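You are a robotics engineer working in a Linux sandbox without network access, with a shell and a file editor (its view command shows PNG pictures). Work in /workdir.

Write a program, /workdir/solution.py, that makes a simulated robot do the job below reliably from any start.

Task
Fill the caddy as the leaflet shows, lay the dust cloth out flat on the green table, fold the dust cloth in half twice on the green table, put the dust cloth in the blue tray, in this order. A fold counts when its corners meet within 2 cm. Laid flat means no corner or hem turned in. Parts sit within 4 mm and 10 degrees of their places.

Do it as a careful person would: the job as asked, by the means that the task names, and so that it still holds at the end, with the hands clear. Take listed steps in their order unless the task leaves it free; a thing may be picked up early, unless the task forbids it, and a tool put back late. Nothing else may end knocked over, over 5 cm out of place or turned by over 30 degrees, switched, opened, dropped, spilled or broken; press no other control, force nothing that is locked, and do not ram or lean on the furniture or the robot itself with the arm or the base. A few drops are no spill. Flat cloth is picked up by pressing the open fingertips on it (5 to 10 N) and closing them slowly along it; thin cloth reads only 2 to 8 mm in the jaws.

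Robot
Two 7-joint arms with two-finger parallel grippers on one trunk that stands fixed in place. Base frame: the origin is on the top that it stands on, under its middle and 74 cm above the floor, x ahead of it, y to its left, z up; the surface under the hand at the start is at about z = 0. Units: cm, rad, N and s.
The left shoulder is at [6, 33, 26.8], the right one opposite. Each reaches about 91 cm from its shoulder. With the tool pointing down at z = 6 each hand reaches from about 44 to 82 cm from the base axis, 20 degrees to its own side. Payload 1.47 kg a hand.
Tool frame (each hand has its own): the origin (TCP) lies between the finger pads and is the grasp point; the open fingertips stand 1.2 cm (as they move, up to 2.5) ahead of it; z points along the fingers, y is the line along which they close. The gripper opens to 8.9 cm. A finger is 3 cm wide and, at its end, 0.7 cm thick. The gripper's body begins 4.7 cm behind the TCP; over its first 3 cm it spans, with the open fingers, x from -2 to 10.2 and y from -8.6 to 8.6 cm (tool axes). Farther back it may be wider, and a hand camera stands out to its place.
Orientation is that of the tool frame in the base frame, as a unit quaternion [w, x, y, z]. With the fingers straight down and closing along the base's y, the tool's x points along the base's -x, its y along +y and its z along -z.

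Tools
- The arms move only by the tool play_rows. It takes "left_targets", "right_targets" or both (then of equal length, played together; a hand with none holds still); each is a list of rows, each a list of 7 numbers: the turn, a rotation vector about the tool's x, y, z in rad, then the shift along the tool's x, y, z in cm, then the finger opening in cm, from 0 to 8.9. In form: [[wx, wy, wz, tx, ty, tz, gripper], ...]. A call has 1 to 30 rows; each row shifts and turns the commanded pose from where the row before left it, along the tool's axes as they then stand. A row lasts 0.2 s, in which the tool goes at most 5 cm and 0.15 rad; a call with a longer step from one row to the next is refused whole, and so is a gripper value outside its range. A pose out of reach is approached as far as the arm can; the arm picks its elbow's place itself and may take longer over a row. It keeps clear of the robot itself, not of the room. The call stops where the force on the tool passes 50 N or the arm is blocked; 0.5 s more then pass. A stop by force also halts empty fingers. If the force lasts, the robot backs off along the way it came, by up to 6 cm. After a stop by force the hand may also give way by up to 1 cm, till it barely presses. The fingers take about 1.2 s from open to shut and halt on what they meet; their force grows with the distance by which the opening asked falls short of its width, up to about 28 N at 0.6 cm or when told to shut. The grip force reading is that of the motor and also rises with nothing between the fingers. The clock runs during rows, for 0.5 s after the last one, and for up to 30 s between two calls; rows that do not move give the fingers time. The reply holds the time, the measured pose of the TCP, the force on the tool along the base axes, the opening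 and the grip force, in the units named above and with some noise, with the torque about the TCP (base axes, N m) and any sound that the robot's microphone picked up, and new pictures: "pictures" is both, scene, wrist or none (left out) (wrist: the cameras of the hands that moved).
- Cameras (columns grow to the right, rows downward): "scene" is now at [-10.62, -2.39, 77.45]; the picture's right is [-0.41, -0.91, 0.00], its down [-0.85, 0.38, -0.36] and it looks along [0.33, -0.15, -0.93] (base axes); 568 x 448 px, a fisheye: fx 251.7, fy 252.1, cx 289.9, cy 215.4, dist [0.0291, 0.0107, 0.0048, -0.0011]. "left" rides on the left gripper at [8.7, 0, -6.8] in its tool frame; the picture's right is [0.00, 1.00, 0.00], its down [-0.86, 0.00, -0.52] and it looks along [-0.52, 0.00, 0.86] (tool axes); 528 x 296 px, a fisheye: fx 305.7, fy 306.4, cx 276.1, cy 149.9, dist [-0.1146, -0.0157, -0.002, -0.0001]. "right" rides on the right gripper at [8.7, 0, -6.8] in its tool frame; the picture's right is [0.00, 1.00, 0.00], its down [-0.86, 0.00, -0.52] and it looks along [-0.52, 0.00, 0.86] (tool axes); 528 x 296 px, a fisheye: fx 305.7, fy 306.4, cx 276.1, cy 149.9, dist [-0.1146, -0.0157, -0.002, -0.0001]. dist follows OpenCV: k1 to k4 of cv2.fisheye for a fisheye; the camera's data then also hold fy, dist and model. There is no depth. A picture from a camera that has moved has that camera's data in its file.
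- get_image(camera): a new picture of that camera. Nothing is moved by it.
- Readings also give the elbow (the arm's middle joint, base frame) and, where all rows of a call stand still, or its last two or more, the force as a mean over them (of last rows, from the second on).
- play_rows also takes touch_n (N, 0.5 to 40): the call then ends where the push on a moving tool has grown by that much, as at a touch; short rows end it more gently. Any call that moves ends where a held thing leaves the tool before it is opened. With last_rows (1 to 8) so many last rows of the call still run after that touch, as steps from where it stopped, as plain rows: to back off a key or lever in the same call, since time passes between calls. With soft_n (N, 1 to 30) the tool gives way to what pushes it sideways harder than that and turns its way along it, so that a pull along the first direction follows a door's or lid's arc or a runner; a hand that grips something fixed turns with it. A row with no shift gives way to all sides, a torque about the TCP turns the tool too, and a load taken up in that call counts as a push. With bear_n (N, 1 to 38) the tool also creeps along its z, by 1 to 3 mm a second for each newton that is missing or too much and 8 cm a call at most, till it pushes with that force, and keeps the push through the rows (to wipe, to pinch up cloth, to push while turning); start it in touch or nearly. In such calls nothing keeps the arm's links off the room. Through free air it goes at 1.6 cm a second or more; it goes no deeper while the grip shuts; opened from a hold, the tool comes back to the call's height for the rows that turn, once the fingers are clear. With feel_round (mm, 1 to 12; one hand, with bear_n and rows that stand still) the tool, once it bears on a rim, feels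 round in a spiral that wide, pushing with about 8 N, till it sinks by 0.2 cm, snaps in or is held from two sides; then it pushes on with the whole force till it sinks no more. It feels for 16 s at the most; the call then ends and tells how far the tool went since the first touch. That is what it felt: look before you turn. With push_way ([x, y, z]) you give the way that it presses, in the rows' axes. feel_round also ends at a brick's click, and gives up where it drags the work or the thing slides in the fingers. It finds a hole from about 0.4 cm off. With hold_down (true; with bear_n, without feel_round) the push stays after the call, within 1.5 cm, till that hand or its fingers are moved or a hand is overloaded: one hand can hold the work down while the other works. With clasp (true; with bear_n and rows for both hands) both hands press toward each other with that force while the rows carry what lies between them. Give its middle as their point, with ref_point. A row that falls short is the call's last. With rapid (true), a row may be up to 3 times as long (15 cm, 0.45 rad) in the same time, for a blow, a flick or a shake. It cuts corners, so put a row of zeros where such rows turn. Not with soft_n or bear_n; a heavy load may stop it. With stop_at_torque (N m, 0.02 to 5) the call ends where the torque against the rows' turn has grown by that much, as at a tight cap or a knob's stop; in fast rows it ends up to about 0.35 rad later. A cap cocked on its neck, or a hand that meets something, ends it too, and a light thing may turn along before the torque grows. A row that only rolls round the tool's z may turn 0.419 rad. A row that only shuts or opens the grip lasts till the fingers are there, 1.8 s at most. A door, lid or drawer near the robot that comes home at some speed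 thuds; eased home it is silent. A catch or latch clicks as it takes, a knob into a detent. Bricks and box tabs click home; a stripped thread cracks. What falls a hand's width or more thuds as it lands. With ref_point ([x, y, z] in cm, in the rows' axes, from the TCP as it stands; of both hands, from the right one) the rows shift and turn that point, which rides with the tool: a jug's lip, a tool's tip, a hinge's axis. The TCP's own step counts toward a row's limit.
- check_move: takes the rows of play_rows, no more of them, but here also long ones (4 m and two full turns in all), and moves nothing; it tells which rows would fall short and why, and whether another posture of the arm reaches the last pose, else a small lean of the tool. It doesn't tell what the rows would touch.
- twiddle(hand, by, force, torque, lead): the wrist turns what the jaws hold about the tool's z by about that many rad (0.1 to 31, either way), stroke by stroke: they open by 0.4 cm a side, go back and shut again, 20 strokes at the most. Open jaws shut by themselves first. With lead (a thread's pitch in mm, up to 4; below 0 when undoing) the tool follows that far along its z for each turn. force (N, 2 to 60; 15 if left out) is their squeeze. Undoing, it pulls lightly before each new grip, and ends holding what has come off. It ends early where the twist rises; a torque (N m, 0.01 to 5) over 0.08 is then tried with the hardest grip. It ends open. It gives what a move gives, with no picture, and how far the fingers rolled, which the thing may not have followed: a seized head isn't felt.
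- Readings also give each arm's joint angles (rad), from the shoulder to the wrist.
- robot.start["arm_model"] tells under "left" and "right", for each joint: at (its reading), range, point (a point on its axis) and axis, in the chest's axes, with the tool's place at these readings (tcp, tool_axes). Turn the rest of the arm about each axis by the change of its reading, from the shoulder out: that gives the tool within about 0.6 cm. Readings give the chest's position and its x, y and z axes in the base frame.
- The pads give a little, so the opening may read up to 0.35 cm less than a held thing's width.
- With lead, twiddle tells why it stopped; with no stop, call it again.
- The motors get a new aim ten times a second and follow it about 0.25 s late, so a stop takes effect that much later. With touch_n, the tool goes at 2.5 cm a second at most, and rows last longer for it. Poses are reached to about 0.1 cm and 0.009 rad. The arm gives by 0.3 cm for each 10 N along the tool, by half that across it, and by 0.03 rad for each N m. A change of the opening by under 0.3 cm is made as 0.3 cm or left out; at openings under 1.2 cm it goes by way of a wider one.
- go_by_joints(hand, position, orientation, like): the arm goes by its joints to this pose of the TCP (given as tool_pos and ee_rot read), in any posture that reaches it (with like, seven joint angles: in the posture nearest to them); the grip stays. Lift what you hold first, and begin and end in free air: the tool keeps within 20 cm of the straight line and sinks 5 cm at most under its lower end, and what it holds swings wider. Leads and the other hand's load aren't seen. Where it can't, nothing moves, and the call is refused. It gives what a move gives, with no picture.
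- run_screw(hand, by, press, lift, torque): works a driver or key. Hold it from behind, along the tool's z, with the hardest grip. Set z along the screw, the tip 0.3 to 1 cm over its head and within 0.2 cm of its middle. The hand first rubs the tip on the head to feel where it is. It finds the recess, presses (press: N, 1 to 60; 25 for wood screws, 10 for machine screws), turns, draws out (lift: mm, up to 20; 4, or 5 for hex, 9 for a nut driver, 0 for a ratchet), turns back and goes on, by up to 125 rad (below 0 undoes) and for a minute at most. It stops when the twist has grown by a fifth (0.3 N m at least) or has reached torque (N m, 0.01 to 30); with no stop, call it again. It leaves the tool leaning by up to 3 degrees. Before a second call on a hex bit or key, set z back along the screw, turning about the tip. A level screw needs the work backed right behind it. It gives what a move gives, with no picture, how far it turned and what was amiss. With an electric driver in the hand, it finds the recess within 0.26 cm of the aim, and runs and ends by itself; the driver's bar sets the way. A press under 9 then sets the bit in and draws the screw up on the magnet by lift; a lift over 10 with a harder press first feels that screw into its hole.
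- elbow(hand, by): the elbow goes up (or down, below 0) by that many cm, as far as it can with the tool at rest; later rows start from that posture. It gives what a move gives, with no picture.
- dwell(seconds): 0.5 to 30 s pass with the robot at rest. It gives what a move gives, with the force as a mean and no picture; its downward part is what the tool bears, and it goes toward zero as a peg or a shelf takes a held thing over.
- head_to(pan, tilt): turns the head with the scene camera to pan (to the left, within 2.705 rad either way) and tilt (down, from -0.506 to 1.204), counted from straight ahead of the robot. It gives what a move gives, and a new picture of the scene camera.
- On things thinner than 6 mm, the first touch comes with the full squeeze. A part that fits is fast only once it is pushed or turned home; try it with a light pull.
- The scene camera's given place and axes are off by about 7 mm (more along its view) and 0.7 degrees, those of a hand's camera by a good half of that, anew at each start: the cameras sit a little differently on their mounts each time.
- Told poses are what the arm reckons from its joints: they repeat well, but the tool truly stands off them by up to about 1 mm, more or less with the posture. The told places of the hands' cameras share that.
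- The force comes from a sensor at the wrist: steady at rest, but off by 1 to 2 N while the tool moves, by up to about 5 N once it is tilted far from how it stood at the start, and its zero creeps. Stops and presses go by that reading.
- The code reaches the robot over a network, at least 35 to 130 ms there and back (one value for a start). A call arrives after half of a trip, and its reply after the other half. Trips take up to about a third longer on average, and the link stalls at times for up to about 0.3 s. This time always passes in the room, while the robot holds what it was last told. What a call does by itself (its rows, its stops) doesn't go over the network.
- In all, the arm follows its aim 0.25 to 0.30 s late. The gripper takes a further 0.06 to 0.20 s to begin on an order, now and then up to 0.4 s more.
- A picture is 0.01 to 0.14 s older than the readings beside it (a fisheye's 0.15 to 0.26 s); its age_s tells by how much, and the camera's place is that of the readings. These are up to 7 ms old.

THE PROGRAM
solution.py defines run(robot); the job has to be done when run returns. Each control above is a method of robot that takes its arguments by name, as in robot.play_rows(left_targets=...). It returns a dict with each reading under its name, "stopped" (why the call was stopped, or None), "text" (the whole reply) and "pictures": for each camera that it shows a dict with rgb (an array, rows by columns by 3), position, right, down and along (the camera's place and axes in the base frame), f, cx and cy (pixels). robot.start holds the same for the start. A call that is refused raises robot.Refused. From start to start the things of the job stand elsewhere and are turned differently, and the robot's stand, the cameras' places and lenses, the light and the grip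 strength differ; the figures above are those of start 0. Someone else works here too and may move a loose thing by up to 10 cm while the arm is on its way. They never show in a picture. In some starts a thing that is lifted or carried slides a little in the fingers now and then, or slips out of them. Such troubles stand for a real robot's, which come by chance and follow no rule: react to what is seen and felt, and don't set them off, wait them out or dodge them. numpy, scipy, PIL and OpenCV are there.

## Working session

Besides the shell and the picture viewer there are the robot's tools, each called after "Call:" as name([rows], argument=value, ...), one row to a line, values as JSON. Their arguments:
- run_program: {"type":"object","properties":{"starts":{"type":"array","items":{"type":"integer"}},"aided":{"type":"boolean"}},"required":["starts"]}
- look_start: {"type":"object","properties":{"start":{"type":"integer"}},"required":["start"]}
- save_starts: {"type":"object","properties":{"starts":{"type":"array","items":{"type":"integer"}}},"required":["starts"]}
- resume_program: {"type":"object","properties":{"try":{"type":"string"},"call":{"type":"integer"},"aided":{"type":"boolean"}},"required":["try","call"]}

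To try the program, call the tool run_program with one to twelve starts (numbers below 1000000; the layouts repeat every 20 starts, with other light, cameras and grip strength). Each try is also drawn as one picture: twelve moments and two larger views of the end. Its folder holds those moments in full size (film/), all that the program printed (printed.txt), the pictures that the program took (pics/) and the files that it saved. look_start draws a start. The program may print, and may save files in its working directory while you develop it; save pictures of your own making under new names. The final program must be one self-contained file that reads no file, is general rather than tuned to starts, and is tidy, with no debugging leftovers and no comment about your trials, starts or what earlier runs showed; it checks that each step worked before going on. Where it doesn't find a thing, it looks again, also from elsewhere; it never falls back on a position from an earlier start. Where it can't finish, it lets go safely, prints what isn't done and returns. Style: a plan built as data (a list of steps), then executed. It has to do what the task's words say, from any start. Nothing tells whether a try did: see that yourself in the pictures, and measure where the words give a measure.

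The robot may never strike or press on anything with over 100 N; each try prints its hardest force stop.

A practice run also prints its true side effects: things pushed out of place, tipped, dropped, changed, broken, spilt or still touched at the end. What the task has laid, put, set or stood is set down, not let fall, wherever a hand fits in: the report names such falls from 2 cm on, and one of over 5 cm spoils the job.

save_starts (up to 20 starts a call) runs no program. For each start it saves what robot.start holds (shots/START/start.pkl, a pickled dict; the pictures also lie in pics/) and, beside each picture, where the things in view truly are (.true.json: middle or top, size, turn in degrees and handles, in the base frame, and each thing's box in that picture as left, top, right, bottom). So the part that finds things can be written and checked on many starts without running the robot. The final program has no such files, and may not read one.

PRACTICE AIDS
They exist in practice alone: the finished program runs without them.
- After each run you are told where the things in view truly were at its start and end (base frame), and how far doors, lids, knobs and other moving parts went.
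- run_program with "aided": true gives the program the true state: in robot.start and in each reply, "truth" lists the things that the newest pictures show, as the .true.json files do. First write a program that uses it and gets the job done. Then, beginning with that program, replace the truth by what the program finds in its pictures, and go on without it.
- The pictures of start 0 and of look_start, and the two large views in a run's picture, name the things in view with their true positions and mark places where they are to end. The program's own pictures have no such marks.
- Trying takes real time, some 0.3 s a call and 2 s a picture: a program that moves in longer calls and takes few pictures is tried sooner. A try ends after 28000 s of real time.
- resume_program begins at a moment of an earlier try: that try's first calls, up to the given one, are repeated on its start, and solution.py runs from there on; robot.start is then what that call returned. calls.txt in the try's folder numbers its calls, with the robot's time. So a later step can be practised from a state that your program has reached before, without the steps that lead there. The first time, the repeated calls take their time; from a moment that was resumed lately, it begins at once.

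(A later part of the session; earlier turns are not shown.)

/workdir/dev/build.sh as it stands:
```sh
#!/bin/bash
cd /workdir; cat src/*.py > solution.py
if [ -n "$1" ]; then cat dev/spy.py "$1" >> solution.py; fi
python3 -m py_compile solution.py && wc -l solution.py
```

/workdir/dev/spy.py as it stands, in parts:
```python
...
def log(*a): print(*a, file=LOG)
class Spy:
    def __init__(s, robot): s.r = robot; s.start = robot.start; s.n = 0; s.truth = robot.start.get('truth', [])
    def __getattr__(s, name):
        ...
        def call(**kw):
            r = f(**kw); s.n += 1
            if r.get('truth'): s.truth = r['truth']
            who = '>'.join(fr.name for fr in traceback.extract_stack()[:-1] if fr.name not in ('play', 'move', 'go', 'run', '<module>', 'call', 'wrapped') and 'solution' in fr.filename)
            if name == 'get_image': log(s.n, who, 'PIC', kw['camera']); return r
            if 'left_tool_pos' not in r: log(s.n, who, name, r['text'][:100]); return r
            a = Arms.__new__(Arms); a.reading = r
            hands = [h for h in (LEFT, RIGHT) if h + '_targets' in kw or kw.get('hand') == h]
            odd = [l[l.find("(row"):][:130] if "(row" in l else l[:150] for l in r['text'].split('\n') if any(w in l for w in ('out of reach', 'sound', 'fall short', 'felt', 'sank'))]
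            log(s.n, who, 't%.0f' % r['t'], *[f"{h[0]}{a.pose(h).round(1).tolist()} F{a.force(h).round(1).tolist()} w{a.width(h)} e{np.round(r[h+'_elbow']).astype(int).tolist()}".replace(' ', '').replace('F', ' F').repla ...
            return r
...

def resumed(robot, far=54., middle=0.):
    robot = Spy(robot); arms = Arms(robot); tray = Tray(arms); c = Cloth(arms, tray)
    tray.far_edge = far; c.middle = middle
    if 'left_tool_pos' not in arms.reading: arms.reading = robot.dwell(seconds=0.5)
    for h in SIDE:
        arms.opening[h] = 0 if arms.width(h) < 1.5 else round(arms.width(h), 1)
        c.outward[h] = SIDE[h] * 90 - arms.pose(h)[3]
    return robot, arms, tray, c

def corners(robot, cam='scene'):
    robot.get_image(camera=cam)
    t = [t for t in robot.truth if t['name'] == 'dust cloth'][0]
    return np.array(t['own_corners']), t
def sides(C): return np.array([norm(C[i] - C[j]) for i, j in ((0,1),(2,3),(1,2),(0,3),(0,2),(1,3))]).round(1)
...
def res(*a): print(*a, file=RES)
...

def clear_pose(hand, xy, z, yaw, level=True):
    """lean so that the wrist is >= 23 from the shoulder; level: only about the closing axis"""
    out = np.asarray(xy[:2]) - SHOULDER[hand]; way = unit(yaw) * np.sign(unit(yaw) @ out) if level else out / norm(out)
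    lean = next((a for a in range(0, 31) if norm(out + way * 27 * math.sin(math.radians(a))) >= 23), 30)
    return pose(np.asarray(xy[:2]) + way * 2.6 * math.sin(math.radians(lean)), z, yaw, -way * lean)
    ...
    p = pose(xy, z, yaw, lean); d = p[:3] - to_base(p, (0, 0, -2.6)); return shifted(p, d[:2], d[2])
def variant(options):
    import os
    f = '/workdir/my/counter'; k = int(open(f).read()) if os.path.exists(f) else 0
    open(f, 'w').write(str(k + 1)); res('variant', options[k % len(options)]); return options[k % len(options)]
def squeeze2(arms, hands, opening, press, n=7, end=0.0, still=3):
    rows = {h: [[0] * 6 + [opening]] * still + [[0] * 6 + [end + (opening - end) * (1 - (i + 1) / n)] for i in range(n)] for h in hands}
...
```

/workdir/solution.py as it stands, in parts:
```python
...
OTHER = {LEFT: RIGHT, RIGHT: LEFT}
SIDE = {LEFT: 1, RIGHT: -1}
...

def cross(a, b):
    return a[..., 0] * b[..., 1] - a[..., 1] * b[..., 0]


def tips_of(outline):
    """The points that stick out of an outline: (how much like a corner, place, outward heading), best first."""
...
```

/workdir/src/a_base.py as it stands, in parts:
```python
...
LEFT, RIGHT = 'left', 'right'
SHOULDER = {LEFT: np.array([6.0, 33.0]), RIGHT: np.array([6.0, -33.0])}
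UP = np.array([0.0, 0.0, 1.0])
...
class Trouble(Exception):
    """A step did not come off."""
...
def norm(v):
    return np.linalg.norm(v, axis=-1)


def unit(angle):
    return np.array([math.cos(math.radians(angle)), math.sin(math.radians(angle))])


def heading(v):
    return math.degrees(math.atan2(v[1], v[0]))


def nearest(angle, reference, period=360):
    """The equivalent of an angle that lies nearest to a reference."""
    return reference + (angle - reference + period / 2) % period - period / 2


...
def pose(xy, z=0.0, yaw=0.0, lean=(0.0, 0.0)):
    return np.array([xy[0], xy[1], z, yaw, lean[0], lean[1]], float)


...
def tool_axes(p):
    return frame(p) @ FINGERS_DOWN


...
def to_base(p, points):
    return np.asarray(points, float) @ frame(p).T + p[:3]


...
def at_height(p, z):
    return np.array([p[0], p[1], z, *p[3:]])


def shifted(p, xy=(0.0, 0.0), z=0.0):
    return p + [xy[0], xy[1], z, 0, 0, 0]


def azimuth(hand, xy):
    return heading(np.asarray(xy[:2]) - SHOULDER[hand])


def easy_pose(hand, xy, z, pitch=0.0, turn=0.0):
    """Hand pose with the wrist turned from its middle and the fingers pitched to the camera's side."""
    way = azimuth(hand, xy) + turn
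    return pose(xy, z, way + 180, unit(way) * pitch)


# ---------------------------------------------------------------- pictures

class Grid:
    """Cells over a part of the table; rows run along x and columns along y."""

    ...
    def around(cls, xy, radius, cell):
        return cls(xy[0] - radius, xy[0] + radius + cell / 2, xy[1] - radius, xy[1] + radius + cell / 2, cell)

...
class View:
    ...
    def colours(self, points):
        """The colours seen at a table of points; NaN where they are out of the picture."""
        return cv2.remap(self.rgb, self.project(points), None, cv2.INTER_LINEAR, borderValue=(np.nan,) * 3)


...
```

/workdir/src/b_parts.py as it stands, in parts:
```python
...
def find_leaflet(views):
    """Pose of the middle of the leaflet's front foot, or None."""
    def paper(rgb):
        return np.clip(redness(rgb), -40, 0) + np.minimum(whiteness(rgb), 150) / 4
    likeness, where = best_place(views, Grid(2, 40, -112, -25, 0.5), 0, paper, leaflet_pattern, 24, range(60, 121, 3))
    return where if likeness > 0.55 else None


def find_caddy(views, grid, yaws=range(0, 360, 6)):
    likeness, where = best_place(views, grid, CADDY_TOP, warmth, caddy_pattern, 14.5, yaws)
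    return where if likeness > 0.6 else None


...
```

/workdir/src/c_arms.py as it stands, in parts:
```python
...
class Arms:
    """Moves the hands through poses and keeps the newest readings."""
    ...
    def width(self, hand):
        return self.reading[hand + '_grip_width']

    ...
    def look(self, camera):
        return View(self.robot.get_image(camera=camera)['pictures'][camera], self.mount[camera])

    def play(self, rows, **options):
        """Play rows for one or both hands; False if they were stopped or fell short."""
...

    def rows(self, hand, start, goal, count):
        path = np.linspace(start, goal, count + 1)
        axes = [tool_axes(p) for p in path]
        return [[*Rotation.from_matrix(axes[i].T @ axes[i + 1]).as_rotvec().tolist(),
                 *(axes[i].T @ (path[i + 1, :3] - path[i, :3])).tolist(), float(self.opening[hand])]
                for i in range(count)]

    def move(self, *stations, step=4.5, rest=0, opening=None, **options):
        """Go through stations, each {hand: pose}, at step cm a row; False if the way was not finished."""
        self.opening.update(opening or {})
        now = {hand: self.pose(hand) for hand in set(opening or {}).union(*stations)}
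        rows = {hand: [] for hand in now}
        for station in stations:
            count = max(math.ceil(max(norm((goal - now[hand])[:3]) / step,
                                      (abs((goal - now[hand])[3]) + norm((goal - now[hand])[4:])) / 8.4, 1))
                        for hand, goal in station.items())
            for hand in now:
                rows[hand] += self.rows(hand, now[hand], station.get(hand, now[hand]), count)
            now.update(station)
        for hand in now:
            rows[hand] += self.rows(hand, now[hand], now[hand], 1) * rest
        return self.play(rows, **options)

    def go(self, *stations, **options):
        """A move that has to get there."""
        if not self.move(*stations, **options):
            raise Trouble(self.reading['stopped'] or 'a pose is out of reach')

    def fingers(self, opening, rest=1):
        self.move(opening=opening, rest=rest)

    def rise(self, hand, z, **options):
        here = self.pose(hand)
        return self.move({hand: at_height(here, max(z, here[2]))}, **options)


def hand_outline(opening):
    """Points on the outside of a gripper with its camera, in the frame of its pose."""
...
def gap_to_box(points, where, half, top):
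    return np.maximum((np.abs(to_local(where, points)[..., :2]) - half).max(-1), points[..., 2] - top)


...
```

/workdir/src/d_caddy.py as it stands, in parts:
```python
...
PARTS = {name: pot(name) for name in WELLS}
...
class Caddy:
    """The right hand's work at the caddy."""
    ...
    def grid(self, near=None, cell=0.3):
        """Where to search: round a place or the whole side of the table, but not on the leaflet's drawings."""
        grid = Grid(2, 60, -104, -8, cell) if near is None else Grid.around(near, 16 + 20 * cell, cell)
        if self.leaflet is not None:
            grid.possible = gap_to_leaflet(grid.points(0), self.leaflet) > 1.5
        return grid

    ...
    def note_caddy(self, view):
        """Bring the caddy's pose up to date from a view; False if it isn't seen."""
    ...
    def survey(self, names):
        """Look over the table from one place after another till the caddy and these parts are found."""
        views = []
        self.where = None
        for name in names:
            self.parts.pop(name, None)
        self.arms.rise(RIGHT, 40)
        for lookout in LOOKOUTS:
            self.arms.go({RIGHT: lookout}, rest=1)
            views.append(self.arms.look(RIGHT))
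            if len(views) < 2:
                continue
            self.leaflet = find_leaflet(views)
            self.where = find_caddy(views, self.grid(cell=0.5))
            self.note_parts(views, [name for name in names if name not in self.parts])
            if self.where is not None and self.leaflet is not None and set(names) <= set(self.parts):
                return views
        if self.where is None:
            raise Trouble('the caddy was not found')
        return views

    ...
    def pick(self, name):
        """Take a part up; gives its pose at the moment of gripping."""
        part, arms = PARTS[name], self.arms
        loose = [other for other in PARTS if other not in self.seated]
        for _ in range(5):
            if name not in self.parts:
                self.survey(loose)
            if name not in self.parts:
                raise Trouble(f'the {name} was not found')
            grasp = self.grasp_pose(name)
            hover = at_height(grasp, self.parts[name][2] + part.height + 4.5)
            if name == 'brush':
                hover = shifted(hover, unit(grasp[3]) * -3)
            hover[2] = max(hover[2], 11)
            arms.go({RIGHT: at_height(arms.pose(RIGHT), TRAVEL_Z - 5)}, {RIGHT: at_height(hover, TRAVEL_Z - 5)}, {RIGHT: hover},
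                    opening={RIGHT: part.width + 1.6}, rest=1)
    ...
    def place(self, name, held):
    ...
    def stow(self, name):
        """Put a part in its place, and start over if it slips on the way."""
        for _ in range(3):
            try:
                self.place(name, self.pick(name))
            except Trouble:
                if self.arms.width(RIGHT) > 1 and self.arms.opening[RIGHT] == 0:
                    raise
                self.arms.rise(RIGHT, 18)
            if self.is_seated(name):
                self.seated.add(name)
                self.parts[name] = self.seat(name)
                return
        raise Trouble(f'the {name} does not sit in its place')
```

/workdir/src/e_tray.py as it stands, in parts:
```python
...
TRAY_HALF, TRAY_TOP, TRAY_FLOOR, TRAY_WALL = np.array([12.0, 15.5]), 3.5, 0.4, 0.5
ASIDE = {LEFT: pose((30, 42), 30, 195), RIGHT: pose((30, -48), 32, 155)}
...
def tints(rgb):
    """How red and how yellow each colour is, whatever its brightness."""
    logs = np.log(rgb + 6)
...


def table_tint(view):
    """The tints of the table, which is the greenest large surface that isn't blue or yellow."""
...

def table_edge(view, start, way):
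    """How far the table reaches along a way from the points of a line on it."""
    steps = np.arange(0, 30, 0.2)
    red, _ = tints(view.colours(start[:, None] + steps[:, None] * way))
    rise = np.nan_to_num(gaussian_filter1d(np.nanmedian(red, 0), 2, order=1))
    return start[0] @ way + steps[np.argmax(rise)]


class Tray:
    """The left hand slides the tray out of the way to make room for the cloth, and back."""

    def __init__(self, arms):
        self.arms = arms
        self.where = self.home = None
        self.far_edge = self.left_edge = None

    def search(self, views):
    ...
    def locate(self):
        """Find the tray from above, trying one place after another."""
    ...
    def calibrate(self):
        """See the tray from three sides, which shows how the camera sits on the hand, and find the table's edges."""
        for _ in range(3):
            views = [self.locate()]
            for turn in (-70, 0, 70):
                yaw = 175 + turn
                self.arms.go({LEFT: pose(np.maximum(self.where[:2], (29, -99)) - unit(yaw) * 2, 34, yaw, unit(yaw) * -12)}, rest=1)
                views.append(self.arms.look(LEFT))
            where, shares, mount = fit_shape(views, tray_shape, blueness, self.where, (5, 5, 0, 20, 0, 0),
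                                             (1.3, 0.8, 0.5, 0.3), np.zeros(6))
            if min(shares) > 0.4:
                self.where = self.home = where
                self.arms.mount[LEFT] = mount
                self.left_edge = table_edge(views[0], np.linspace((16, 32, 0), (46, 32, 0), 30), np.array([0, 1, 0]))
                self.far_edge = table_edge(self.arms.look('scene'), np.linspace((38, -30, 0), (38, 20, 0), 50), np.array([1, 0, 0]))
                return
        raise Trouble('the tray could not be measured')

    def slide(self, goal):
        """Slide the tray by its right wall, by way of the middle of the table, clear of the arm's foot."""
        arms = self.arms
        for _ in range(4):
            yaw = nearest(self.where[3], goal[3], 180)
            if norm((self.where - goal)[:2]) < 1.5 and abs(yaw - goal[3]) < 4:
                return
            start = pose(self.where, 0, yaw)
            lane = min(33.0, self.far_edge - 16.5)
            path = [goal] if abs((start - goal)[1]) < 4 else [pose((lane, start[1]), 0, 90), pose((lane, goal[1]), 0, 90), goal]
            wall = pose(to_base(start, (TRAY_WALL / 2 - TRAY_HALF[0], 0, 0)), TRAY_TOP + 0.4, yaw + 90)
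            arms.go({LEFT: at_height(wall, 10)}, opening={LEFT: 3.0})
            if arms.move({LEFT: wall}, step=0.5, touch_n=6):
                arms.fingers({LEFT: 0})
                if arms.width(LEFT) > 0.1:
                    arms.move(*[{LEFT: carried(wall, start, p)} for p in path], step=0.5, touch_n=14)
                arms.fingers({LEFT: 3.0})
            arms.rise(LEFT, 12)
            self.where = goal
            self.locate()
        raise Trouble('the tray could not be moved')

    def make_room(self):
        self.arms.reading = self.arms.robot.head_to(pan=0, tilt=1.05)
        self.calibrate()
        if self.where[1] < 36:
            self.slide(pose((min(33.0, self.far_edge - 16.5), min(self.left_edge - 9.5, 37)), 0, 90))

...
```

```bash
cd /workdir; cp -r src my/src_backup1; python3 - <<'E'
import re
p='src/a_base.py'; s=open(p).read()
s=s.replace("""SHOULDER = {LEFT""","""OTHER, SIDE = {LEFT: RIGHT, RIGHT: LEFT}, {LEFT: 1, RIGHT: -1}
SHOULDER = {LEFT""")
s=s.replace("""def nearest(angle""","""def cross(a, b):
    return a[..., 0] * b[..., 1] - a[..., 1] * b[..., 0]


def nearest(angle""")
s=s.replace("""

# ---------------------------------------------------------------- pictures
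""",'''

def fingertips(xy, z, yaw, lean=(0, 0), opening=0.0, finger=0):
    """The hand pose that puts the fingertips, or with finger +1 or -1 one of them, at a place."""
    p = pose(xy, z, yaw, lean)
    reach = np.interp(opening, (2.8, 4.4, 5.9, 7.3, 8.9), (2.6, 2.45, 2.2, 1.85, 1.2))
    return np.concatenate([to_base(p, (0, -finger * opening / 2, reach)), p[3:]])


def upright(hand, xy, z, yaw):
    """Fingertips at a place, with no more lean than keeps the wrist away from the arm's own foot."""
    slope = np.clip((23.5 - norm(np.asarray(xy[:2]) - SHOULDER[hand])) / 29.6, 0, 0.5)
    return fingertips(xy, z, yaw, -unit(azimuth(hand, xy)) * math.degrees(math.asin(slope)))


def side_by_side(xy, z, way, span, pitch=0.0, opening=0.0):
    """Both hands abreast, closing along a heading and pitched back against it, placed by their lower fingertips."""
    return {hand: fingertips(np.asarray(xy[:2]) + unit(way + 90) * side * span / 2, z, way + 270, -unit(way) * pitch,
                             opening, np.sign(pitch)) for hand, side in SIDE.items()}


# ---------------------------------------------------------------- pictures
''')
open(p,'w').write(s)

p='src/c_arms.py'; s=open(p).read()
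s=s.replace('''    def rows(self, hand, start, goal, count):
        path = np.linspace(start, goal, count + 1)
        axes = [tool_axes(p) for p in path]
        return [[*Rotation.from_matrix(axes[i].T @ axes[i + 1]).as_rotvec().tolist(),
                 *(axes[i].T @ (path[i + 1, :3] - path[i, :3])).tolist(), float(self.opening[hand])]
                for i in range(count)]
''','''    def rows(self, hand, start, goal, count, opening=None):
        """Rows from one pose to another, and from the present opening to a new one."""
        path = np.linspace(start, goal, count + 1)
        axes = [tool_axes(p) for p in path]
        openings = np.linspace(self.opening[hand], self.opening[hand] if opening is None else opening, count + 1)
        self.opening[hand] = openings[-1]
        return [[*Rotation.from_matrix(axes[i].T @ axes[i + 1]).as_rotvec().tolist(),
                 *(axes[i].T @ (path[i + 1, :3] - path[i, :3])).tolist(), float(openings[i + 1])]
                for i in range(count)]
''')
s=s.replace('''        """Go through stations, each {hand: pose}, at step cm a row; False if the way was not finished."""
''','''        """Go through stations at step cm a row; False if the way was not finished.

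        A station is {hand: pose}, or a pair of that and an opening which the fingers come to along the way.
        """
        stations = [station if isinstance(station, tuple) else (station, None) for station in stations]
''')
s=s.replace('''set(opening or {}).union(*stations)}''','''set(opening or {}).union(*(poses for poses, _ in stations))}''')
s=s.replace('''        for station in stations:
            count = max(math.ceil(max(norm((goal - now[hand])[:3]) / step,
                                      (abs((goal - now[hand])[3]) + norm((goal - now[hand])[4:])) / 8.4, 1))
                        for hand, goal in station.items())
            for hand in now:
                rows[hand] += self.rows(hand, now[hand], station.get(hand, now[hand]), count)
            now.update(station)
''','''        for poses, width in stations:
            count = max(math.ceil(max(norm((goal - now[hand])[:3]) / step,
                                      (abs((goal - now[hand])[3]) + norm((goal - now[hand])[4:])) / 8.4,
                                      0 if width is None else abs(width - self.opening[hand]) / 0.8, 1))
                        for hand, goal in poses.items())
            for hand in now:
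                rows[hand] += self.rows(hand, now[hand], poses.get(hand, now[hand]), count, width)
            now.update(poses)
''')
s=s.replace('''    def rise(self, hand, z, **options):
        here = self.pose(hand)
        return self.move({hand: at_height(here, max(z, here[2]))}, **options)
''','''    def raised(self, z, *hands):
        return {hand: at_height(self.pose(hand), max(z, self.pose(hand)[2])) for hand in hands}

    def rise(self, hand, z, **options):
        return self.move(self.raised(z, hand), **options)
''')
open(p,'w').write(s)

p='src/e_tray.py'; s=open(p).read()
a=s.index('def table_edge'); b=s.index('class Tray')
s=s[:a]+'''def table_edge(view, start, way, tray):
    """How far the table reaches along a way from the points of a line on it."""
    steps = np.arange(0, 26, 0.1)
    points = start[:, None] + steps[:, None] * way
    slopes = gaussian_filter1d(np.log(view.colours(points) + 6), 2, axis=1, order=1)
    slopes[gap_to_box(points, tray, TRAY_HALF + 3, TRAY_TOP) < 0] = np.nan
    slopes = np.ma.median(np.ma.masked_invalid(slopes), 0).filled(0)
    change = norm(slopes - slopes.mean(1, keepdims=True)) + 0.1 * np.abs(slopes.mean(1))
    return start[0] @ way + steps[np.argmax(change > 0.5 * change.max()):][:8][
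        np.argmax(change[np.argmax(change > 0.5 * change.max()):][:8])]


'''+s[b:]
s=s.replace('''                self.left_edge = table_edge(views[0], np.linspace((16, 32, 0), (46, 32, 0), 30), np.array([0, 1, 0]))
                self.far_edge = table_edge(self.arms.look('scene'), np.linspace((38, -30, 0), (38, 20, 0), 50), np.array([1, 0, 0]))
                return
        raise Trouble('the tray could not be measured')
''','''                return
        raise Trouble('the tray could not be measured')

    def find_edges(self):
        self.arms.go({LEFT: pose((44, 22), 36, 180, (24, 0))}, rest=1)
        view = self.arms.look(LEFT)
        self.far_edge = table_edge(view, np.linspace((40, -10, 0), (40, 36, 0), 46), np.array([1, 0, 0]), self.where)
        self.left_edge = table_edge(view, np.linspace((20, 34, 0), (self.far_edge - 1, 34, 0), 40), np.array([0, 1, 0]), self.where)
''')
a=s.index('    def make_room')
s=s[:a]+'''    def measure(self):
        self.arms.reading = self.arms.robot.head_to(pan=0, tilt=1.05)
        self.calibrate()
        self.find_edges()

    def lane(self):
        return min(33.0, self.far_edge - 16.0)

    def slide_aside(self):
        self.slide(pose((self.lane(), min(self.left_edge - 10, 42)), 0, 90))

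    def slide_to_packet(self):
        self.slide(pose((self.lane(), 26.5), 0, 90))

    def slide_home(self):
        self.slide(pose(self.home, 0, nearest(self.home[3], 90, 180)))
'''
s=s.replace('''        for _ in range(4):
            yaw = nearest(self.where[3], goal[3], 180)
''','''        for _ in range(5):
            self.locate()
            yaw = nearest(self.where[3], goal[3], 180)
''')
s=s.replace('''            lane = min(33.0, self.far_edge - 16.5)
''','''            lane = self.lane()
''')
s=s.replace('''            self.where = goal
            self.locate()
        raise''','''            self.where = goal
        raise''')
open(p,'w').write(s)

p='src/d_caddy.py'; s=open(p).read()
s=s.replace('''            except Trouble:
                if self.arms.width(RIGHT) > 1 and self.arms.opening[RIGHT] == 0:
                    raise
''','''            except Trouble:
                self.arms.fingers({RIGHT: self.arms.opening[RIGHT]}, rest=6)
                if self.arms.width(RIGHT) > 1 and self.arms.opening[RIGHT] == 0:
                    raise
''')
s=s.replace('''        views = []
        self.where = None
        for name in names:''','''        views = []
        for name in names:''')
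s=s.replace('''            self.leaflet = find_leaflet(views)
            self.where = find_caddy(views, self.grid(cell=0.5))
''','''            if self.leaflet is None:
                self.leaflet = find_leaflet(views)
            if self.where is None or not any(self.note_caddy(view) for view in views):
                where = find_caddy(views, self.grid(cell=0.5))
                self.where = self.where if where is None else where
''')
open(p,'w').write(s)
E
cat > src/f_cloth.py <<'E'


# ---------------------------------------------------------------- seeing the cloth

LONG, SHORT = 44.5, 31.0


def cloth_cells(view, grid, z):
    """Which cells show cloth: warmer than the table, but neither wood nor a white arm."""
    rgb = cv2.GaussianBlur(view.colours(grid.points(z)), (0, 0), 0.8)
    (red, yellow), (table_red, table_yellow) = tints(rgb), table_tint(view)
    with np.errstate(invalid='ignore'):
        cloth = (red - table_red > 0.12) & (np.abs(yellow - table_yellow - 0.02) < 0.13) & (rgb[..., 1] > 45)
    return cloth & grid.possible


def outline_of(cells, grid):
    """The outline of the largest patch of cells, counter-clockwise in steps of 2 mm, or None."""
    cells = cv2.morphologyEx(cells.astype(np.uint8), cv2.MORPH_CLOSE, np.ones((3, 3)))
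    contours = cv2.findContours(cells, cv2.RETR_EXTERNAL, cv2.CHAIN_APPROX_NONE)[0]
    largest = max(contours, key=cv2.contourArea, default=None)
    if largest is None or cv2.contourArea(largest) * grid.cell ** 2 < 12:
        return None
    points = largest[:, 0, ::-1] * grid.cell + grid.origin
    if cv2.contourArea(points.astype(np.float32), oriented=True) < 0:
        points = points[::-1]
    points = gaussian_filter1d(points, 1.0, axis=0, mode='wrap')
    along = np.concatenate([[0], np.cumsum(norm(np.diff(points, axis=0)))])
    return np.stack([np.interp(np.arange(0, along[-1], 0.2), along, points[:, i]) for i in (0, 1)], 1)


def tips_of(outline):
    """The points that stick out of an outline: (how much like a corner, place, outward heading), best first."""
    def wedge(reach):
        back, ahead = np.roll(outline, reach, 0) - outline, np.roll(outline, -reach, 0) - outline
        return np.degrees(np.arctan2(cross(ahead, back), (ahead * back).sum(1))) % 360, back, ahead

    angles = np.array([wedge(reach)[0] for reach in (6, 12, 20)])
    _, back, ahead = wedge(15)
    sharpness = angles.mean(0)
    tips = []
    for i in np.flatnonzero(sharpness < 140):
        if sharpness[i] <= np.take(sharpness, range(i - 10, i + 11), mode='wrap').min():
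            likeness = 1 - np.abs(angles[:, i] - (98, 90, 88)).mean() / 45
            tips.append((likeness, outline[i], heading(-back[i] / norm(back[i]) - ahead[i] / norm(ahead[i]))))
    return sorted(tips, key=lambda tip: -tip[0])


def farthest(outline, way):
    return outline[np.argmax(outline @ unit(way))]


class Sheet:
    """The rectangle that an outline comes nearest to.  Its way is the heading of the sides that run outward."""

    def __init__(self, outline):
        self.outline = outline
        self.way = nearest(cv2.minAreaRect(outline.astype(np.float32))[2], 0, 90)
        for _ in range(2):
            local = np.stack([outline @ unit(self.way), outline @ unit(self.way + 90)], 1)
            low, high = local.min(0), local.max(0)
            side = np.argmin(np.hstack([local - low, high - local]), 1)
            slopes = [np.polyfit(local[side == i, 1 - i % 2], local[side == i, i % 2], 1)[0] * (1 if i % 2 else -1)
                      for i in range(4) if np.sum(side == i) > 10]
            self.way += math.degrees(np.median(slopes))
        local = np.stack([outline @ unit(self.way), outline @ unit(self.way + 90)], 1)
        near, right, far, left = (np.median(local[side == i, i % 2]) if np.any(side == i) else 0 for i in range(4))
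        self.middle = unit(self.way) * (near + far) / 2 + unit(self.way + 90) * (right + left) / 2
        self.depth, self.width = far - near, left - right
        outside = np.max(np.hstack([(near, right) - local, local - (far, left)]), 1)
        self.flaw = np.abs(outside).max()

    def point(self, out, across):
        return self.middle + unit(self.way) * out + unit(self.way + 90) * across

    def measures(self, depth, width, slack, flaw):
        return abs(self.depth - depth) < slack and abs(self.width - width) < slack and self.flaw < flaw


# ---------------------------------------------------------------- handling the cloth

PINCH_OPENING, PINCH_INSET = 5.6, 3.6


class Cloth:
    """Looking at the cloth, pinching it and dragging it."""

    def __init__(self, arms, caddy, tray):
        self.arms, self.caddy, self.tray = arms, caddy, tray
        self.outward = {LEFT: 0.0, RIGHT: 0.0}

    @property
    def edge(self):
        return self.tray.far_edge

    @property
    def centre(self):
        """The y of the middle of the free part of the table."""
        return float(np.clip(self.tray.where[1] - TRAY_HALF[0] - LONG / 2 - 2, -5, 0))

    def outline(self, camera, grid, z=0.3):
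        x = grid.xy[..., 0]
        grid.possible &= (x > 6) & (x < self.edge - 0.6)
        return outline_of(cloth_cells(self.arms.look(camera), grid, z), grid)

    def overview(self):
        outline = self.outline('scene', Grid(6, 60, -52, 48, 0.25))
        if outline is None:
            raise Trouble('the cloth is not in view')
        return outline

    def from_above(self, hand, xy, z, height=0.3):
        """The outline as a hand's camera shows it from above a place."""
        self.arms.go(self.arms.raised(14, hand), {hand: pose((max(xy[0] - z / 10, 28), xy[1]), z, 180, (22, 0))}, rest=1)
        outline = self.outline(hand, Grid.around(xy, 0.8 * z, 0.12), height)
        if outline is None:
            raise Trouble('the cloth is not where it was')
        return outline

    def aside(self, *hands):
        self.arms.go(self.arms.raised(20, *hands), {hand: ASIDE[hand] for hand in hands})

    def room(self, p):
        """The least gap between a pinching hand and the things on the table."""
        points = to_base(p, hand_outline(PINCH_OPENING))
        return min(self.caddy.room(points), gap_to_box(points, self.tray.where, TRAY_HALF, TRAY_TOP).min())

    def pinch_pose(self, hand, tip, outward, later=None):
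        """The pose for pinching a tip along its heading; with later, one that can then be turned to that heading."""
        xy = tip - unit(outward) * PINCH_INSET
        middle = azimuth(hand, xy) + 180

        def strain(p):
            turned = 0 if later is None else abs(p[3] + nearest(later - outward, 0) - 180)
            return max(abs(p[3] - middle), turned) + 200 * (self.room(p) < 1)

        return min((pose(xy, 3.2, nearest(outward + turn, middle)) for turn in (-90, 90)), key=strain)

    def can_pinch(self, hand, tip, outward):
        p = self.pinch_pose(hand, tip, outward)
        return 21 < norm(p[:2] - SHOULDER[hand]) < 69 and norm(p[:2]) > 17 and self.room(p) > 1

    def holds(self, hand):
        return self.arms.opening[hand] == 0 and self.arms.width(hand) > 0.13

    def squeeze(self, poses):
        """Press open fingers on the cloth and close them slowly; whether all of them then hold it."""
        arms = self.arms
        arms.go({hand: at_height(p, 9) for hand, p in poses.items()}, {hand: at_height(p, 5) for hand, p in poses.items()})
        arms.move(poses, step=0.5, touch_n=6)
        openings = [PINCH_OPENING] * 2 + list(np.linspace(PINCH_OPENING, 0, 7))
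        arms.opening.update({hand: 0 for hand in poses})
        arms.play({hand: [[0] * 6 + [float(opening)] for opening in openings] for hand in poses}, bear_n=7)
        return all(map(self.holds, poses))

    def pinch_tip(self, hand, tip, outward, later=None):
        """Look closely at a tip of the cloth and pinch it; False if it is gone or won't be caught."""
        arms = self.arms
        for _ in range(2):
            hover = at_height(self.pinch_pose(hand, tip, outward, later), 13)
            arms.go(arms.raised(13, hand), {hand: at_height(hover, np.clip(arms.pose(hand)[2], 13, 20))}, {hand: hover},
                    opening={hand: PINCH_OPENING}, rest=1)
            outline = self.outline(hand, Grid.around(tip, 14, 0.12))
            if outline is None or norm(outline - tip).min() > 3:
                return False
            tips = [t for t in tips_of(outline) if norm(t[1] - tip) < 4.5 and abs(nearest(t[2] - outward, 0)) < 60]
            if tips:
                _, tip, outward = max(tips, key=lambda t: t[0] - norm(t[1] - tip) / 4)
            else:
                tip = farthest(outline[norm(outline - tip) < 3.5], outward)
            low = self.pinch_pose(hand, tip, outward, later)
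            self.outward[hand] = outward - low[3]
            if self.squeeze({hand: low}):
                return True
            self.let_go(hand)
        return False

    def let_go(self, *hands):
        self.arms.fingers({hand: PINCH_OPENING for hand in hands})
        self.arms.move(self.arms.raised(14, *hands))

    def drag(self, starts, goals, yaws):
        """Press the closed fingers of both hands on the cloth and slide it over the table."""
        arms = self.arms

        def at(places, z):
            return {hand: upright(hand, places[hand], z, yaws[hand]) for hand in SIDE}

        arms.go(arms.raised(12, LEFT, RIGHT), at(starts, 10), at(starts, 2.4), opening={LEFT: 0, RIGHT: 0})
        arms.move(at(starts, 0.6), step=0.5, touch_n=4)
        arms.move(opening={LEFT: 0, RIGHT: 0}, rest=3, bear_n=4)
        pressed = {hand: to_base(arms.pose(hand), UP * -2.6)[2] for hand in SIDE}
        arms.move({hand: upright(hand, goals[hand], pressed[hand], yaws[hand]) for hand in SIDE}, step=0.6, bear_n=4)
        arms.go(arms.raised(5, LEFT, RIGHT), arms.raised(14, LEFT, RIGHT), step=2.5)

    def take_up(self):
        """Pinch the cloth by some tip, or else anywhere; gives the hand that holds it."""
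        for attempt in range(6):
            middle = self.overview().mean(0)
            hand = RIGHT if middle[1] < 5 else LEFT
            self.aside(OTHER[hand])
            outline = self.from_above(hand, middle, 30)
            tips = [tip[1:] for tip in tips_of(outline) if self.can_pinch(hand, *tip[1:])]
            if tips and attempt < 3:
                caught = self.pinch_tip(hand, *tips[attempt % len(tips)])
            else:
                self.arms.fingers({hand: PINCH_OPENING})
                caught = self.squeeze({hand: upright(hand, outline.mean(0), 0.6, 180 + 40 * (attempt % 3 - 1))})
            if caught:
                return hand
            self.let_go(hand)
            self.aside(hand)
        raise Trouble('the cloth could not be pinched')

    def set_down(self):
        """Put down what the hands still hold of the cloth, on the free part of the table, and take them aside."""
        arms = self.arms
        arms.fingers(dict(arms.opening), rest=3)
        holder = next((hand for hand in (RIGHT, LEFT) if self.holds(hand)), None)
        for hand in SIDE:
            if hand != holder:
                self.let_go(hand)
                self.aside(hand)
        if holder is not None:
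            over = easy_pose(holder, (34, -12), 48)
            arms.move(arms.raised(30, holder), {holder: over}, {holder: at_height(over, 7)}, step=3)
            self.let_go(holder)
            self.aside(holder)

    def make_room(self):
        """Get the cloth off the tray, if it has fallen there, and slide the tray aside."""
        self.set_down()
        for _ in range(3):
            self.tray.locate()
            self.aside(LEFT)
            outline = np.insert(self.overview(), 2, 0, axis=1)
            if gap_to_box(outline, self.tray.where, TRAY_HALF, TRAY_TOP).min() > -0.5:
                self.tray.slide_aside()
                self.aside(LEFT)
                return
            self.take_up()
            self.set_down()
        raise Trouble('the cloth could not be got off the tray')
E
cat > src/g_spread.py <<'E'


# ---------------------------------------------------------------- laying the cloth flat

DIAGONAL_SPAN, EDGE_SPAN = 41.0, 37.5


class Spreader:
    """Finds the corners of the cloth by letting it hang, and lays it out by those of a long edge."""

    def __init__(self, cloth):
        self.cloth, self.arms = cloth, cloth.arms
        self.span = self.outward = None

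    def apart(self, x, z, span=None):
        """Both hands with their corners pointing outward, as far as the wrists allow."""
        poses = {}
        for hand, side in SIDE.items():
            xy = (x, self.cloth.centre + side * (span or self.span - 1) / 2)
            middle = azimuth(hand, xy) + 180
            yaw = nearest(side * self.outward - self.cloth.outward[hand], 180)
            poses[hand] = upright(hand, xy, z, np.clip(yaw, middle - 150, middle + 150))
        return poses

    def stretch(self, x, z, outward, least):
        """Hold the cloth up between the hands and draw them apart till it is taut."""
        arms = self.arms
        self.outward = outward
        arms.go(arms.raised(16, LEFT, RIGHT), self.apart(x, z, least), step=3, rest=1)
        arms.move(self.apart(x, z, 54), step=0.4, touch_n=2.5)
        self.span = norm((arms.pose(LEFT) - arms.pose(RIGHT))[:2])
        if self.span > 53 or not all(map(self.cloth.holds, SIDE)):
            raise Trouble('the cloth slipped out of the fingers')

    def trail(self, hand):
        """Let the cloth hang from a hand and trail it over the table; its last tip is then a corner."""
        arms, cloth, side = self.arms, self.cloth, SIDE[hand]
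        start, end = np.array([21, cloth.centre - side * 14]), np.array([cloth.edge - 6, cloth.centre + side * 22])
        way = heading(start - end)
        turn = np.clip(arms.pose(hand)[3] - 180 - azimuth(hand, arms.pose(hand)), -60, 60)

        def at(xy, z, pitch=0):
            return {hand: pose(xy, z, 180 + azimuth(hand, xy) + turn, unit(azimuth(hand, xy)) * pitch)}

        arms.go(arms.raised(30, hand), at(start, 53, 30), step=3.5, rest=5)
        arms.go(at(end + unit(way) * 8, 15), at(end, 12), at(end + unit(way) * 3, 11), step=2.5, rest=1)
        outline = cloth.overview()
        tip = farthest(outline, way)
        return tip, heading(tip - outline[norm(outline - tip) < 5].mean(0))

    def take_diagonal(self):
        """End with opposite corners in the hands."""
        arms, cloth = self.arms, self.cloth
        hand = cloth.take_up()
        for _ in range(6):
            other = OTHER[hand]
            tip, outward = self.trail(hand)
            here = arms.pose(hand)
            if norm(tip - here[:2]) < 32:
                arms.go({hand: at_height(shifted(here, unit(heading(tip - here[:2])) * 4), 5)}, step=2)
                cloth.let_go(hand)
                cloth.aside(hand)
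                if not cloth.pinch_tip(other, tip, outward, SIDE[other] * 90):
                    raise Trouble('the corner of the cloth could not be pinched')
                hand = other
            elif cloth.pinch_tip(other, tip, outward, SIDE[other] * 90):
                self.stretch(30, 28, 90, 26)
                if self.span > DIAGONAL_SPAN:
                    return other
                arms.go(self.apart(30, 28, self.span - 8))
                cloth.let_go(hand)
                cloth.aside(hand)
                hand = other
            else:
                cloth.aside(other)
        raise Trouble('no opposite corners of the cloth were found')

    def take_long_edge(self):
        """Laid down by its diagonal, the cloth shows its other two corners; one hand changes over to one of them."""
        arms, cloth = self.arms, self.cloth
        newest = self.take_diagonal()
        arms.go(self.apart(22, 28), self.apart(19, 25), step=2, rest=3)
        arms.go(self.apart(26, 19), self.apart(cloth.edge - 5, 4), step=2, rest=1)
        choices = [(likeness + 0.3 * (keeper == newest) - abs(norm(tip - arms.pose(keeper)[:2]) - 39) / 6, keeper, tip, outward)
                   for likeness, tip, outward in tips_of(cloth.overview()) for keeper in SIDE
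                   if tip[0] < cloth.edge - 16 and abs(norm(tip - arms.pose(keeper)[:2]) - 39) < 6]
        if not choices:
            raise Trouble('no third corner of the cloth shows')
        _, keeper, tip, outward = max(choices, key=lambda choice: choice[0])
        hand = OTHER[keeper]
        cloth.let_go(hand)
        if not cloth.pinch_tip(hand, tip, outward, SIDE[hand] * 135):
            raise Trouble('the third corner of the cloth could not be pinched')
        self.stretch(40, 32, 135, 28)
        if abs(self.span - EDGE_SPAN) > 5:
            raise Trouble('the hands do not hold a long edge of the cloth')

    def lay_inward(self):
        """Draw the hanging cloth in over the table's edge, which smooths its free corners."""
        edge = self.cloth.edge
        self.arms.go(self.apart(edge + 6, 32), self.apart(edge + 6, 9), step=3, rest=2)
        self.arms.go(self.apart(edge - 4, 5.5), self.apart(edge - 26, 2.5), self.apart(edge - 30, 0.6), step=2)
        self.cloth.let_go(LEFT, RIGHT)

    def lay_outward(self):
        """Take the cloth by its far corners and lay it anew; let go beyond the table's edge, they fall open."""
        arms, cloth = self.arms, self.cloth
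        cloth.aside(LEFT, RIGHT)
        for hand, side in SIDE.items():
            if not any(cloth.pinch_tip(hand, farthest(cloth.overview(), side * 45), side * 45) for _ in range(2)):
                raise Trouble('a far corner of the cloth could not be pinched')
        self.stretch(40, 32, 45, 28)
        if abs(self.span - EDGE_SPAN) > 7:
            raise Trouble('the hands do not hold a long edge of the cloth')
        arms.go(self.apart(18, 32.5), step=3, rest=4)
        arms.go(self.apart(20, 28.5), self.apart(28, 21.5), self.apart(46, 4.5), self.apart(cloth.edge + 3, 1.4), step=2)
        cloth.let_go(LEFT, RIGHT)

    def smooth(self):
        """Drag the cloth in by its near corners till it lies square and wholly on the table."""
        cloth = self.cloth
        self.arms.go(self.arms.raised(14, RIGHT), {RIGHT: pose((44, -34), 26, 180)})
        outline = cloth.from_above(LEFT, (cloth.edge - 16, cloth.centre), 38)
        starts = {hand: farthest(outline, side * 135) - unit(side * 135) * 3.2 for hand, side in SIDE.items()}
        span = norm(starts[LEFT] - starts[RIGHT])
        goals = {hand: (cloth.edge - SHORT, cloth.centre + side * (span / 2 + 0.1)) for hand, side in SIDE.items()}
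        self.arms.go({LEFT: upright(LEFT, starts[LEFT], 16, 135)})
        cloth.drag(starts, goals, {LEFT: 135, RIGHT: 225})

    def is_flat(self):
        cloth = self.cloth
        cloth.aside(RIGHT)
        return Sheet(cloth.from_above(LEFT, (cloth.edge - 17, cloth.centre), 38)).measures(SHORT, LONG, 1.0, 0.9)

    def lay_flat(self):
        self.take_long_edge()
        self.lay_inward()
        for _ in range(3):
            self.lay_outward()
            self.smooth()
            if self.is_flat():
                return
        raise Trouble('the cloth does not lie flat')
E
cat > src/h_fold.py <<'E'


# ---------------------------------------------------------------- folding and stowing the cloth
# A path lists, for the lower fingertips of both hands: how far along, height, pitch and opening.

FIRST_FOLD = [(14, 18, -20, 0), (-3, 2.5, -35, 0), (-5, 1, -38, 0)]
FIRST_RELEASE = [(-8.6, 1.4, -38, 4), (-12.5, 8, -30, 4)]
UNDER_THE_EDGE = [(3.2, 1, 35, 7), (3.2, -2.6, 37, 7), (0.3, -2.6, 40, 7)]
GRIP_TWO_LAYERS = [(0.3, 0.2, 40, 4), (0, 0.4, 40, 2.5), (0, 0.4, 40, 0)]
GRIP_FOUR_LAYERS = [(0.2, 0.7, 40, 4), (-1, 0.85, 40, 2.5), (-1, 0.85, 40, 0)]
SECOND_FOLD = [(5, 6.3, -35, 0), (0, 1.6, -35, 0)]
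SECOND_RELEASE = [(-2, 1.7, -35, 2.5), (-6, 3, -22, 2.5), (-6, 10, -10, 2.5)]
INTO_THE_TRAY = [(-3, 18.5, 25, 0), (-3, 14, 25, 0), (5, 11.5, 25, 0), (11.5, 6, 28, 0), (15.5, 2.5, 30, 0)]
TRAY_RELEASE = [(17, 2.3, 35, 2.5), (19.5, 2.5, 18, 2.5), (20.5, 6, 10, 2.5), (20.5, 14, 0, 2.5)]
OVERHANG, GRIP_SPAN, DRAWN_OUT = 2.0, 17.9, 61.5


class Folder:
    """Folds the flat cloth with both hands and carries it to the tray."""

    def __init__(self, cloth):
        self.cloth, self.arms, self.tray = cloth, cloth.arms, cloth.tray
        self.sheet = None

    def along(self, path, origin, way, span=GRIP_SPAN):
        return [(side_by_side(origin + unit(way) * out, z, way, span, pitch, opening), opening)
                for out, z, pitch, opening in path]

    def inspect(self, xy, z, depth, width, slack, flaw, height=0.4):
        """Measure the cloth from above; it has to be a rectangle of this size."""
        self.cloth.aside(RIGHT)
        self.sheet = Sheet(self.cloth.from_above(LEFT, xy, z, height))
        if not self.sheet.measures(depth, width, slack, flaw):
            raise Trouble('the edges of the cloth do not meet')

    def fold_once(self):
        """Pinch the cloth at both ends of its middle line, lift it so that it hangs doubled, and lay it down."""
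        arms, cloth = self.arms, self.cloth
        self.inspect((cloth.edge - 17, cloth.centre), 38, SHORT, LONG, 1.0, 0.9, 0.2)
        span = self.sheet.depth - 3.8
        pinches = side_by_side(self.sheet.middle, 0.6, self.sheet.way - 90, span)
        arms.go({LEFT: at_height(pinches[LEFT], 16)}, {hand: at_height(p, 14) for hand, p in pinches.items()},
                opening={LEFT: PINCH_OPENING, RIGHT: PINCH_OPENING})
        if not cloth.squeeze(pinches):
            raise Trouble('the middle of the cloth could not be pinched')
        origin = np.array([cloth.edge - 1.5 - SHORT / 2, 0])
        arms.go(arms.raised(20, LEFT, RIGHT), side_by_side(origin + (0, -26), 22.5, -90, span, -20), step=2.5, rest=4)
        arms.go(*self.along(FIRST_FOLD, origin, -90, span), step=2, rest=1)
        arms.move(*self.along(FIRST_RELEASE, origin, -90, span), step=0.8)
        self.inspect(origin + (0, -4), 28, SHORT, LONG / 2 + 0.2, 0.9, 1.2)

    def drag_to_edge(self):
        """Slide the folded cloth till its far end stands a little over the edge, where fingers can get under it."""
        sheet, cloth = self.sheet, self.cloth
        starts = {hand: sheet.point(sheet.depth / 2 - 6, side * GRIP_SPAN / 2) for hand, side in SIDE.items()}
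        goals = {hand: (cloth.edge + OVERHANG - 6, side * GRIP_SPAN / 2) for hand, side in SIDE.items()}
        self.arms.go({LEFT: upright(LEFT, starts[LEFT] + (0, 4), 16, 270)}, {RIGHT: upright(RIGHT, starts[RIGHT] - (0, 8), 14, 270)})
        cloth.drag(starts, goals, {LEFT: 270, RIGHT: 270})

    def grip_at_edge(self, path, least):
        arms, origin = self.arms, np.array([self.cloth.edge, 0])
        arms.go(side_by_side(origin + (2, 0), 8, 0, GRIP_SPAN, 30, 7), opening={LEFT: 7, RIGHT: 7})
        arms.move(*self.along(UNDER_THE_EDGE, origin, 0), step=1, touch_n=8)
        arms.move(*self.along(path, origin, 0), step=0.6, rest=2)
        if min(arms.width(LEFT), arms.width(RIGHT)) < least:
            raise Trouble('the fingers did not get all the layers of the cloth')

    def near_end(self):
        """The middle of the near end of the half that lies on the table, and its outward heading."""
        corners = {}
        for hand, side in SIDE.items():
            outline = self.cloth.outline(hand, Grid(DRAWN_OUT - 36, DRAWN_OUT - 21, -18, 18, 0.1))
            if outline is None:
                raise Trouble('the near end of the cloth is not in view')
            corners[hand] = farthest(outline, side * 135)
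        if abs(norm(corners[LEFT] - corners[RIGHT]) - LONG / 2) > 2:
            raise Trouble('the near end of the cloth is out of shape')
        return (corners[LEFT] + corners[RIGHT]) / 2, heading(corners[LEFT] - corners[RIGHT]) - 90

    def fold_again(self):
        """Grip the far end by its faces, draw the cloth out straight, and bring that end over onto the near one."""
        arms, edge = self.arms, self.cloth.edge
        self.drag_to_edge()
        self.grip_at_edge(GRIP_TWO_LAYERS, 0.25)
        arms.go(*self.along([(edge + 3, 3, 25, 0), (DRAWN_OUT, 4, 10, 0), (DRAWN_OUT - 10.5, 11.5, 0, 0)], np.zeros(2), 0),
                step=1.5, rest=1)
        near, way = self.near_end()
        origin = near + unit(way) * (SHORT - (DRAWN_OUT - near[0]))
        arms.go(*self.along(SECOND_FOLD, origin, way), step=1.5)
        arms.move(*self.along(SECOND_RELEASE, origin, way), step=0.6)
        self.inspect(near + (SHORT / 4, 0), 24, SHORT / 2 + 0.1, LONG / 2 + 0.2, 1.0, 1.3, 0.8)

    def stow(self):
        """Bring the tray up to the folded cloth, carry the cloth over by its fold and trail it in over the wall."""
        arms, tray = self.arms, self.tray
        self.drag_to_edge()
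        self.cloth.aside(RIGHT)
        tray.slide_to_packet()
        arms.go({LEFT: pose((48, 16), 20, 270), RIGHT: pose((48, -16), 20, 270)})
        self.grip_at_edge(GRIP_FOUR_LAYERS, 0.35)
        way = nearest(tray.where[3], 90, 180) - 180
        wall = tray.where[:2] - unit(way) * (TRAY_HALF[0] - TRAY_WALL)
        turning = [((self.cloth.edge - 2, 0), 6, 0, 35), ((46, 0), 20, 0, 25), ((40, 8), 20, -30, 25), ((36, 18), 20, -60, 25),
                   (wall + unit(way) * 8, 19, way, 25)]
        arms.go(*[side_by_side(xy, z, heading_there, GRIP_SPAN, pitch) for xy, z, heading_there, pitch in turning], step=2.5)
        arms.go(*self.along(INTO_THE_TRAY, wall, way), step=1.5)
        arms.move(*self.along(TRAY_RELEASE, wall, way), step=0.8)
        self.inspect(tray.where[:2], 26, LONG / 2 + 0.2, SHORT / 2 + 0.1, 1.2, 1.6, 1.2)
        outline = np.insert(self.sheet.outline, 2, 0, axis=1)
        if gap_to_box(outline, tray.where, TRAY_HALF, TRAY_TOP).max() > 0:
            raise Trouble('the cloth is not wholly in the tray')
E
cat > src/i_plan.py <<'E'


# ---------------------------------------------------------------- the plan

def plan(arms, caddy, tray, cloth):
    """The steps of the job: what is to be done, how, and the step to go back to if it does not come off."""
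    spreader, folder = Spreader(cloth), Folder(cloth)
    again = 'make room for the cloth'
    return [
        ('measure the caddy', caddy.calibrate, None),
        *[(f'put the {name} in the caddy', lambda name=name: caddy.stow(name), None) for name in PARTS],
        ('take the right hand aside', lambda: cloth.aside(RIGHT), None),
        ('measure the tray and the table', tray.measure, None),
        (again, cloth.make_room, again),
        ('lay the cloth flat', spreader.lay_flat, again),
        ('fold the cloth in half', folder.fold_once, again),
        ('fold the cloth in half again', folder.fold_again, again),
        ('put the cloth in the tray', folder.stow, again),
        ('slide the tray back to its place', tray.slide_home, None),
        ('take the hands clear', lambda: cloth.aside(LEFT, RIGHT), None),
    ]


def run(robot):
    arms = Arms(robot)
    caddy, tray = Caddy(arms), Tray(arms)
    cloth = Cloth(arms, caddy, tray)
    steps = plan(arms, caddy, tray, cloth)
    names = [name for name, _, _ in steps]
    index, fresh_starts = 0, 8
    while index < len(steps):
        name, action, back_to = steps[index]
        try:
            action()
            index += 1
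        except (Trouble, robot.Refused) as trouble:
            print(f'Could not {name}: {trouble}.')
            if back_to is None or fresh_starts == 0:
                print('Not done:', '; '.join(names[index:]))
                return
            index, fresh_starts = names.index(back_to), fresh_starts - 1
    print('The job is done.')
E
python3 - <<'E'
p='/workdir/dev/spy.py'; s=open(p).read()
a=s.index('def resumed'); b=s.index('def corners')
s=s[:a]+s[b:]
s=s[:s.index('def clear_pose')]+'''def variant(options):
    import os
    f = '/workdir/my/counter'; k = int(open(f).read()) if os.path.exists(f) else 0
    open(f, 'w').write(str(k + 1)); res('variant', options[k % len(options)]); return options[k % len(options)]
'''
s=s.replace("s.truth = robot.start.get('truth', [])","s.truth = robot.start.get('truth', []); s.t = 0; s.Refused = robot.Refused")
s=s.replace("            if name == 'get_image': log(s.n, who, 'PIC', kw['camera']); return r","""            s.t = r.get('t', s.t)
            if name == 'get_image':
                c = [t for t in r.get('truth') or [] if t['name'] == 'dust cloth']
                log(s.n, who, 'PIC', kw['camera'], *([str(c[0].get('own_corners')).replace(' ', ''), c[0].get('lies_open'), c[0].get('top_z')] if c else [])); return r""")
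s=s.replace("'<module>', 'call', 'wrapped')","'<module>', 'call', 'wrapped', '<lambda>', '<genexpr>', 'real_run', 'step')")
open(p,'w').write(s)
E
cat > dev/tail_full.py <<'E'
SPY = None
def note(*a): res('n%d t%d' % (SPY.n, SPY.t), *a)
def cloth_truth():
    c = [t for t in SPY.truth if t['name'] == 'dust cloth']
    if not c or 'own_corners' not in c[0]: return ''
    C = np.array(c[0]['own_corners']); return 'true sides %s open %s top %s' % (sides(C).tolist(), c[0]['lies_open'], c[0]['top_z'])
def after(owner, name, tell):
    f = getattr(owner, name)
    def wrapped(*a, **k):
        r = f(*a, **k); note(name, tell(r, *a)); return r
    setattr(owner, name, wrapped)
after(Spreader, 'stretch', lambda r, s, *a: '%.1f w %s' % (s.span, [s.arms.width(h) for h in SIDE]))
after(Spreader, 'trail', lambda r, s, h: '%s tip %s %.0f dist %.0f' % (h, r[0].round(0), r[1], norm(r[0] - s.arms.pose(h)[:2])))
after(Cloth, 'pinch_tip', lambda r, s, h, *a: '%s %s w %s' % (h, r, s.arms.width(h)))
after(Sheet, 'measures', lambda r, s, *a: '%s mid %s way %.1f %.1f x %.1f flaw %.1f %s' % (r, s.middle.round(1), s.way, s.depth, s.width, s.flaw, cloth_truth()))
after(Folder, 'grip_at_edge', lambda r, s, *a: [s.arms.width(h) for h in SIDE])
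after(Folder, 'near_end', lambda r, s, *a: '%s %.1f' % (r[0].round(1), r[1]))
after(Tray, 'find_edges', lambda r, s: '%.1f %.1f home %s' % (s.far_edge, s.left_edge, s.home[[0, 1, 3]].round(1)))
real_plan, real_run = plan, run
def dump(objs, name):
    arms, caddy, tray, cloth = objs
    state = [{k: v for k, v in o.__dict__.items() if k not in ('robot', 'reading', 'arms', 'caddy', 'tray')} for o in objs]
    pickle.dump((name, state), open('state_%d.pkl' % SPY.n, 'wb'))
RESUME = None
def plan(*objs):
    steps = real_plan(*objs); out = []
    for name, action, back in steps:
        def step(name=name, action=action):
            dump(objs, name); note('>>', name)
            try: action()
            except Exception as e:
                note('!!', repr(e)[:200], '@', '>'.join(f.name for f in traceback.extract_tb(e.__traceback__)[1:])); raise
        out.append((name, step, back))
    return out
def run(robot):
    global SPY, print
    SPY = Spy(robot); said = []; real_print = print; print = lambda *a, **k: real_print(*a, **k) if k else said.append(' '.join(map(str, a)))
    try: real_run(SPY)
    finally: real_print(len(said) - 1, 'troubles;', said[-1][:100] if said else '')
E
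dev/build.sh dev/tail_full.py; head -5 runs/046_start3/calls.txt | cut -c1-150; ls runs/046_start3/pics | head -3; cat dev/lib.py
```

```text
1598 solution.py
1 1.4 s play_rows
2 8.1 s play_rows
3 8.9 s play_rows
4 10.1 s head_to
5 11.0 s play_rows
200_scene.json
200_scene.png
203_scene.json
import glob, json, pickle, time, sys
for f in sorted(glob.glob('/workdir/src/*.py')): exec(compile(open(f).read(), f, 'exec'))
np.set_printoptions(precision=2, suppress=True, linewidth=160)
def load_pic(png):
    d = json.load(open(png[:-4] + '.json')); d['rgb'] = cv2.imread(png)[..., ::-1].copy(); return d
def load_view(png, mount=np.zeros(6)): return View(load_pic(png), mount)
def save(name, im): cv2.imwrite('/workdir/my/' + name, np.nan_to_num(im).clip(0, 255).astype(np.uint8)[..., ::-1] if im.ndim == 3 else np.nan_to_num(im).clip(0,255).astype(np.uint8))
```

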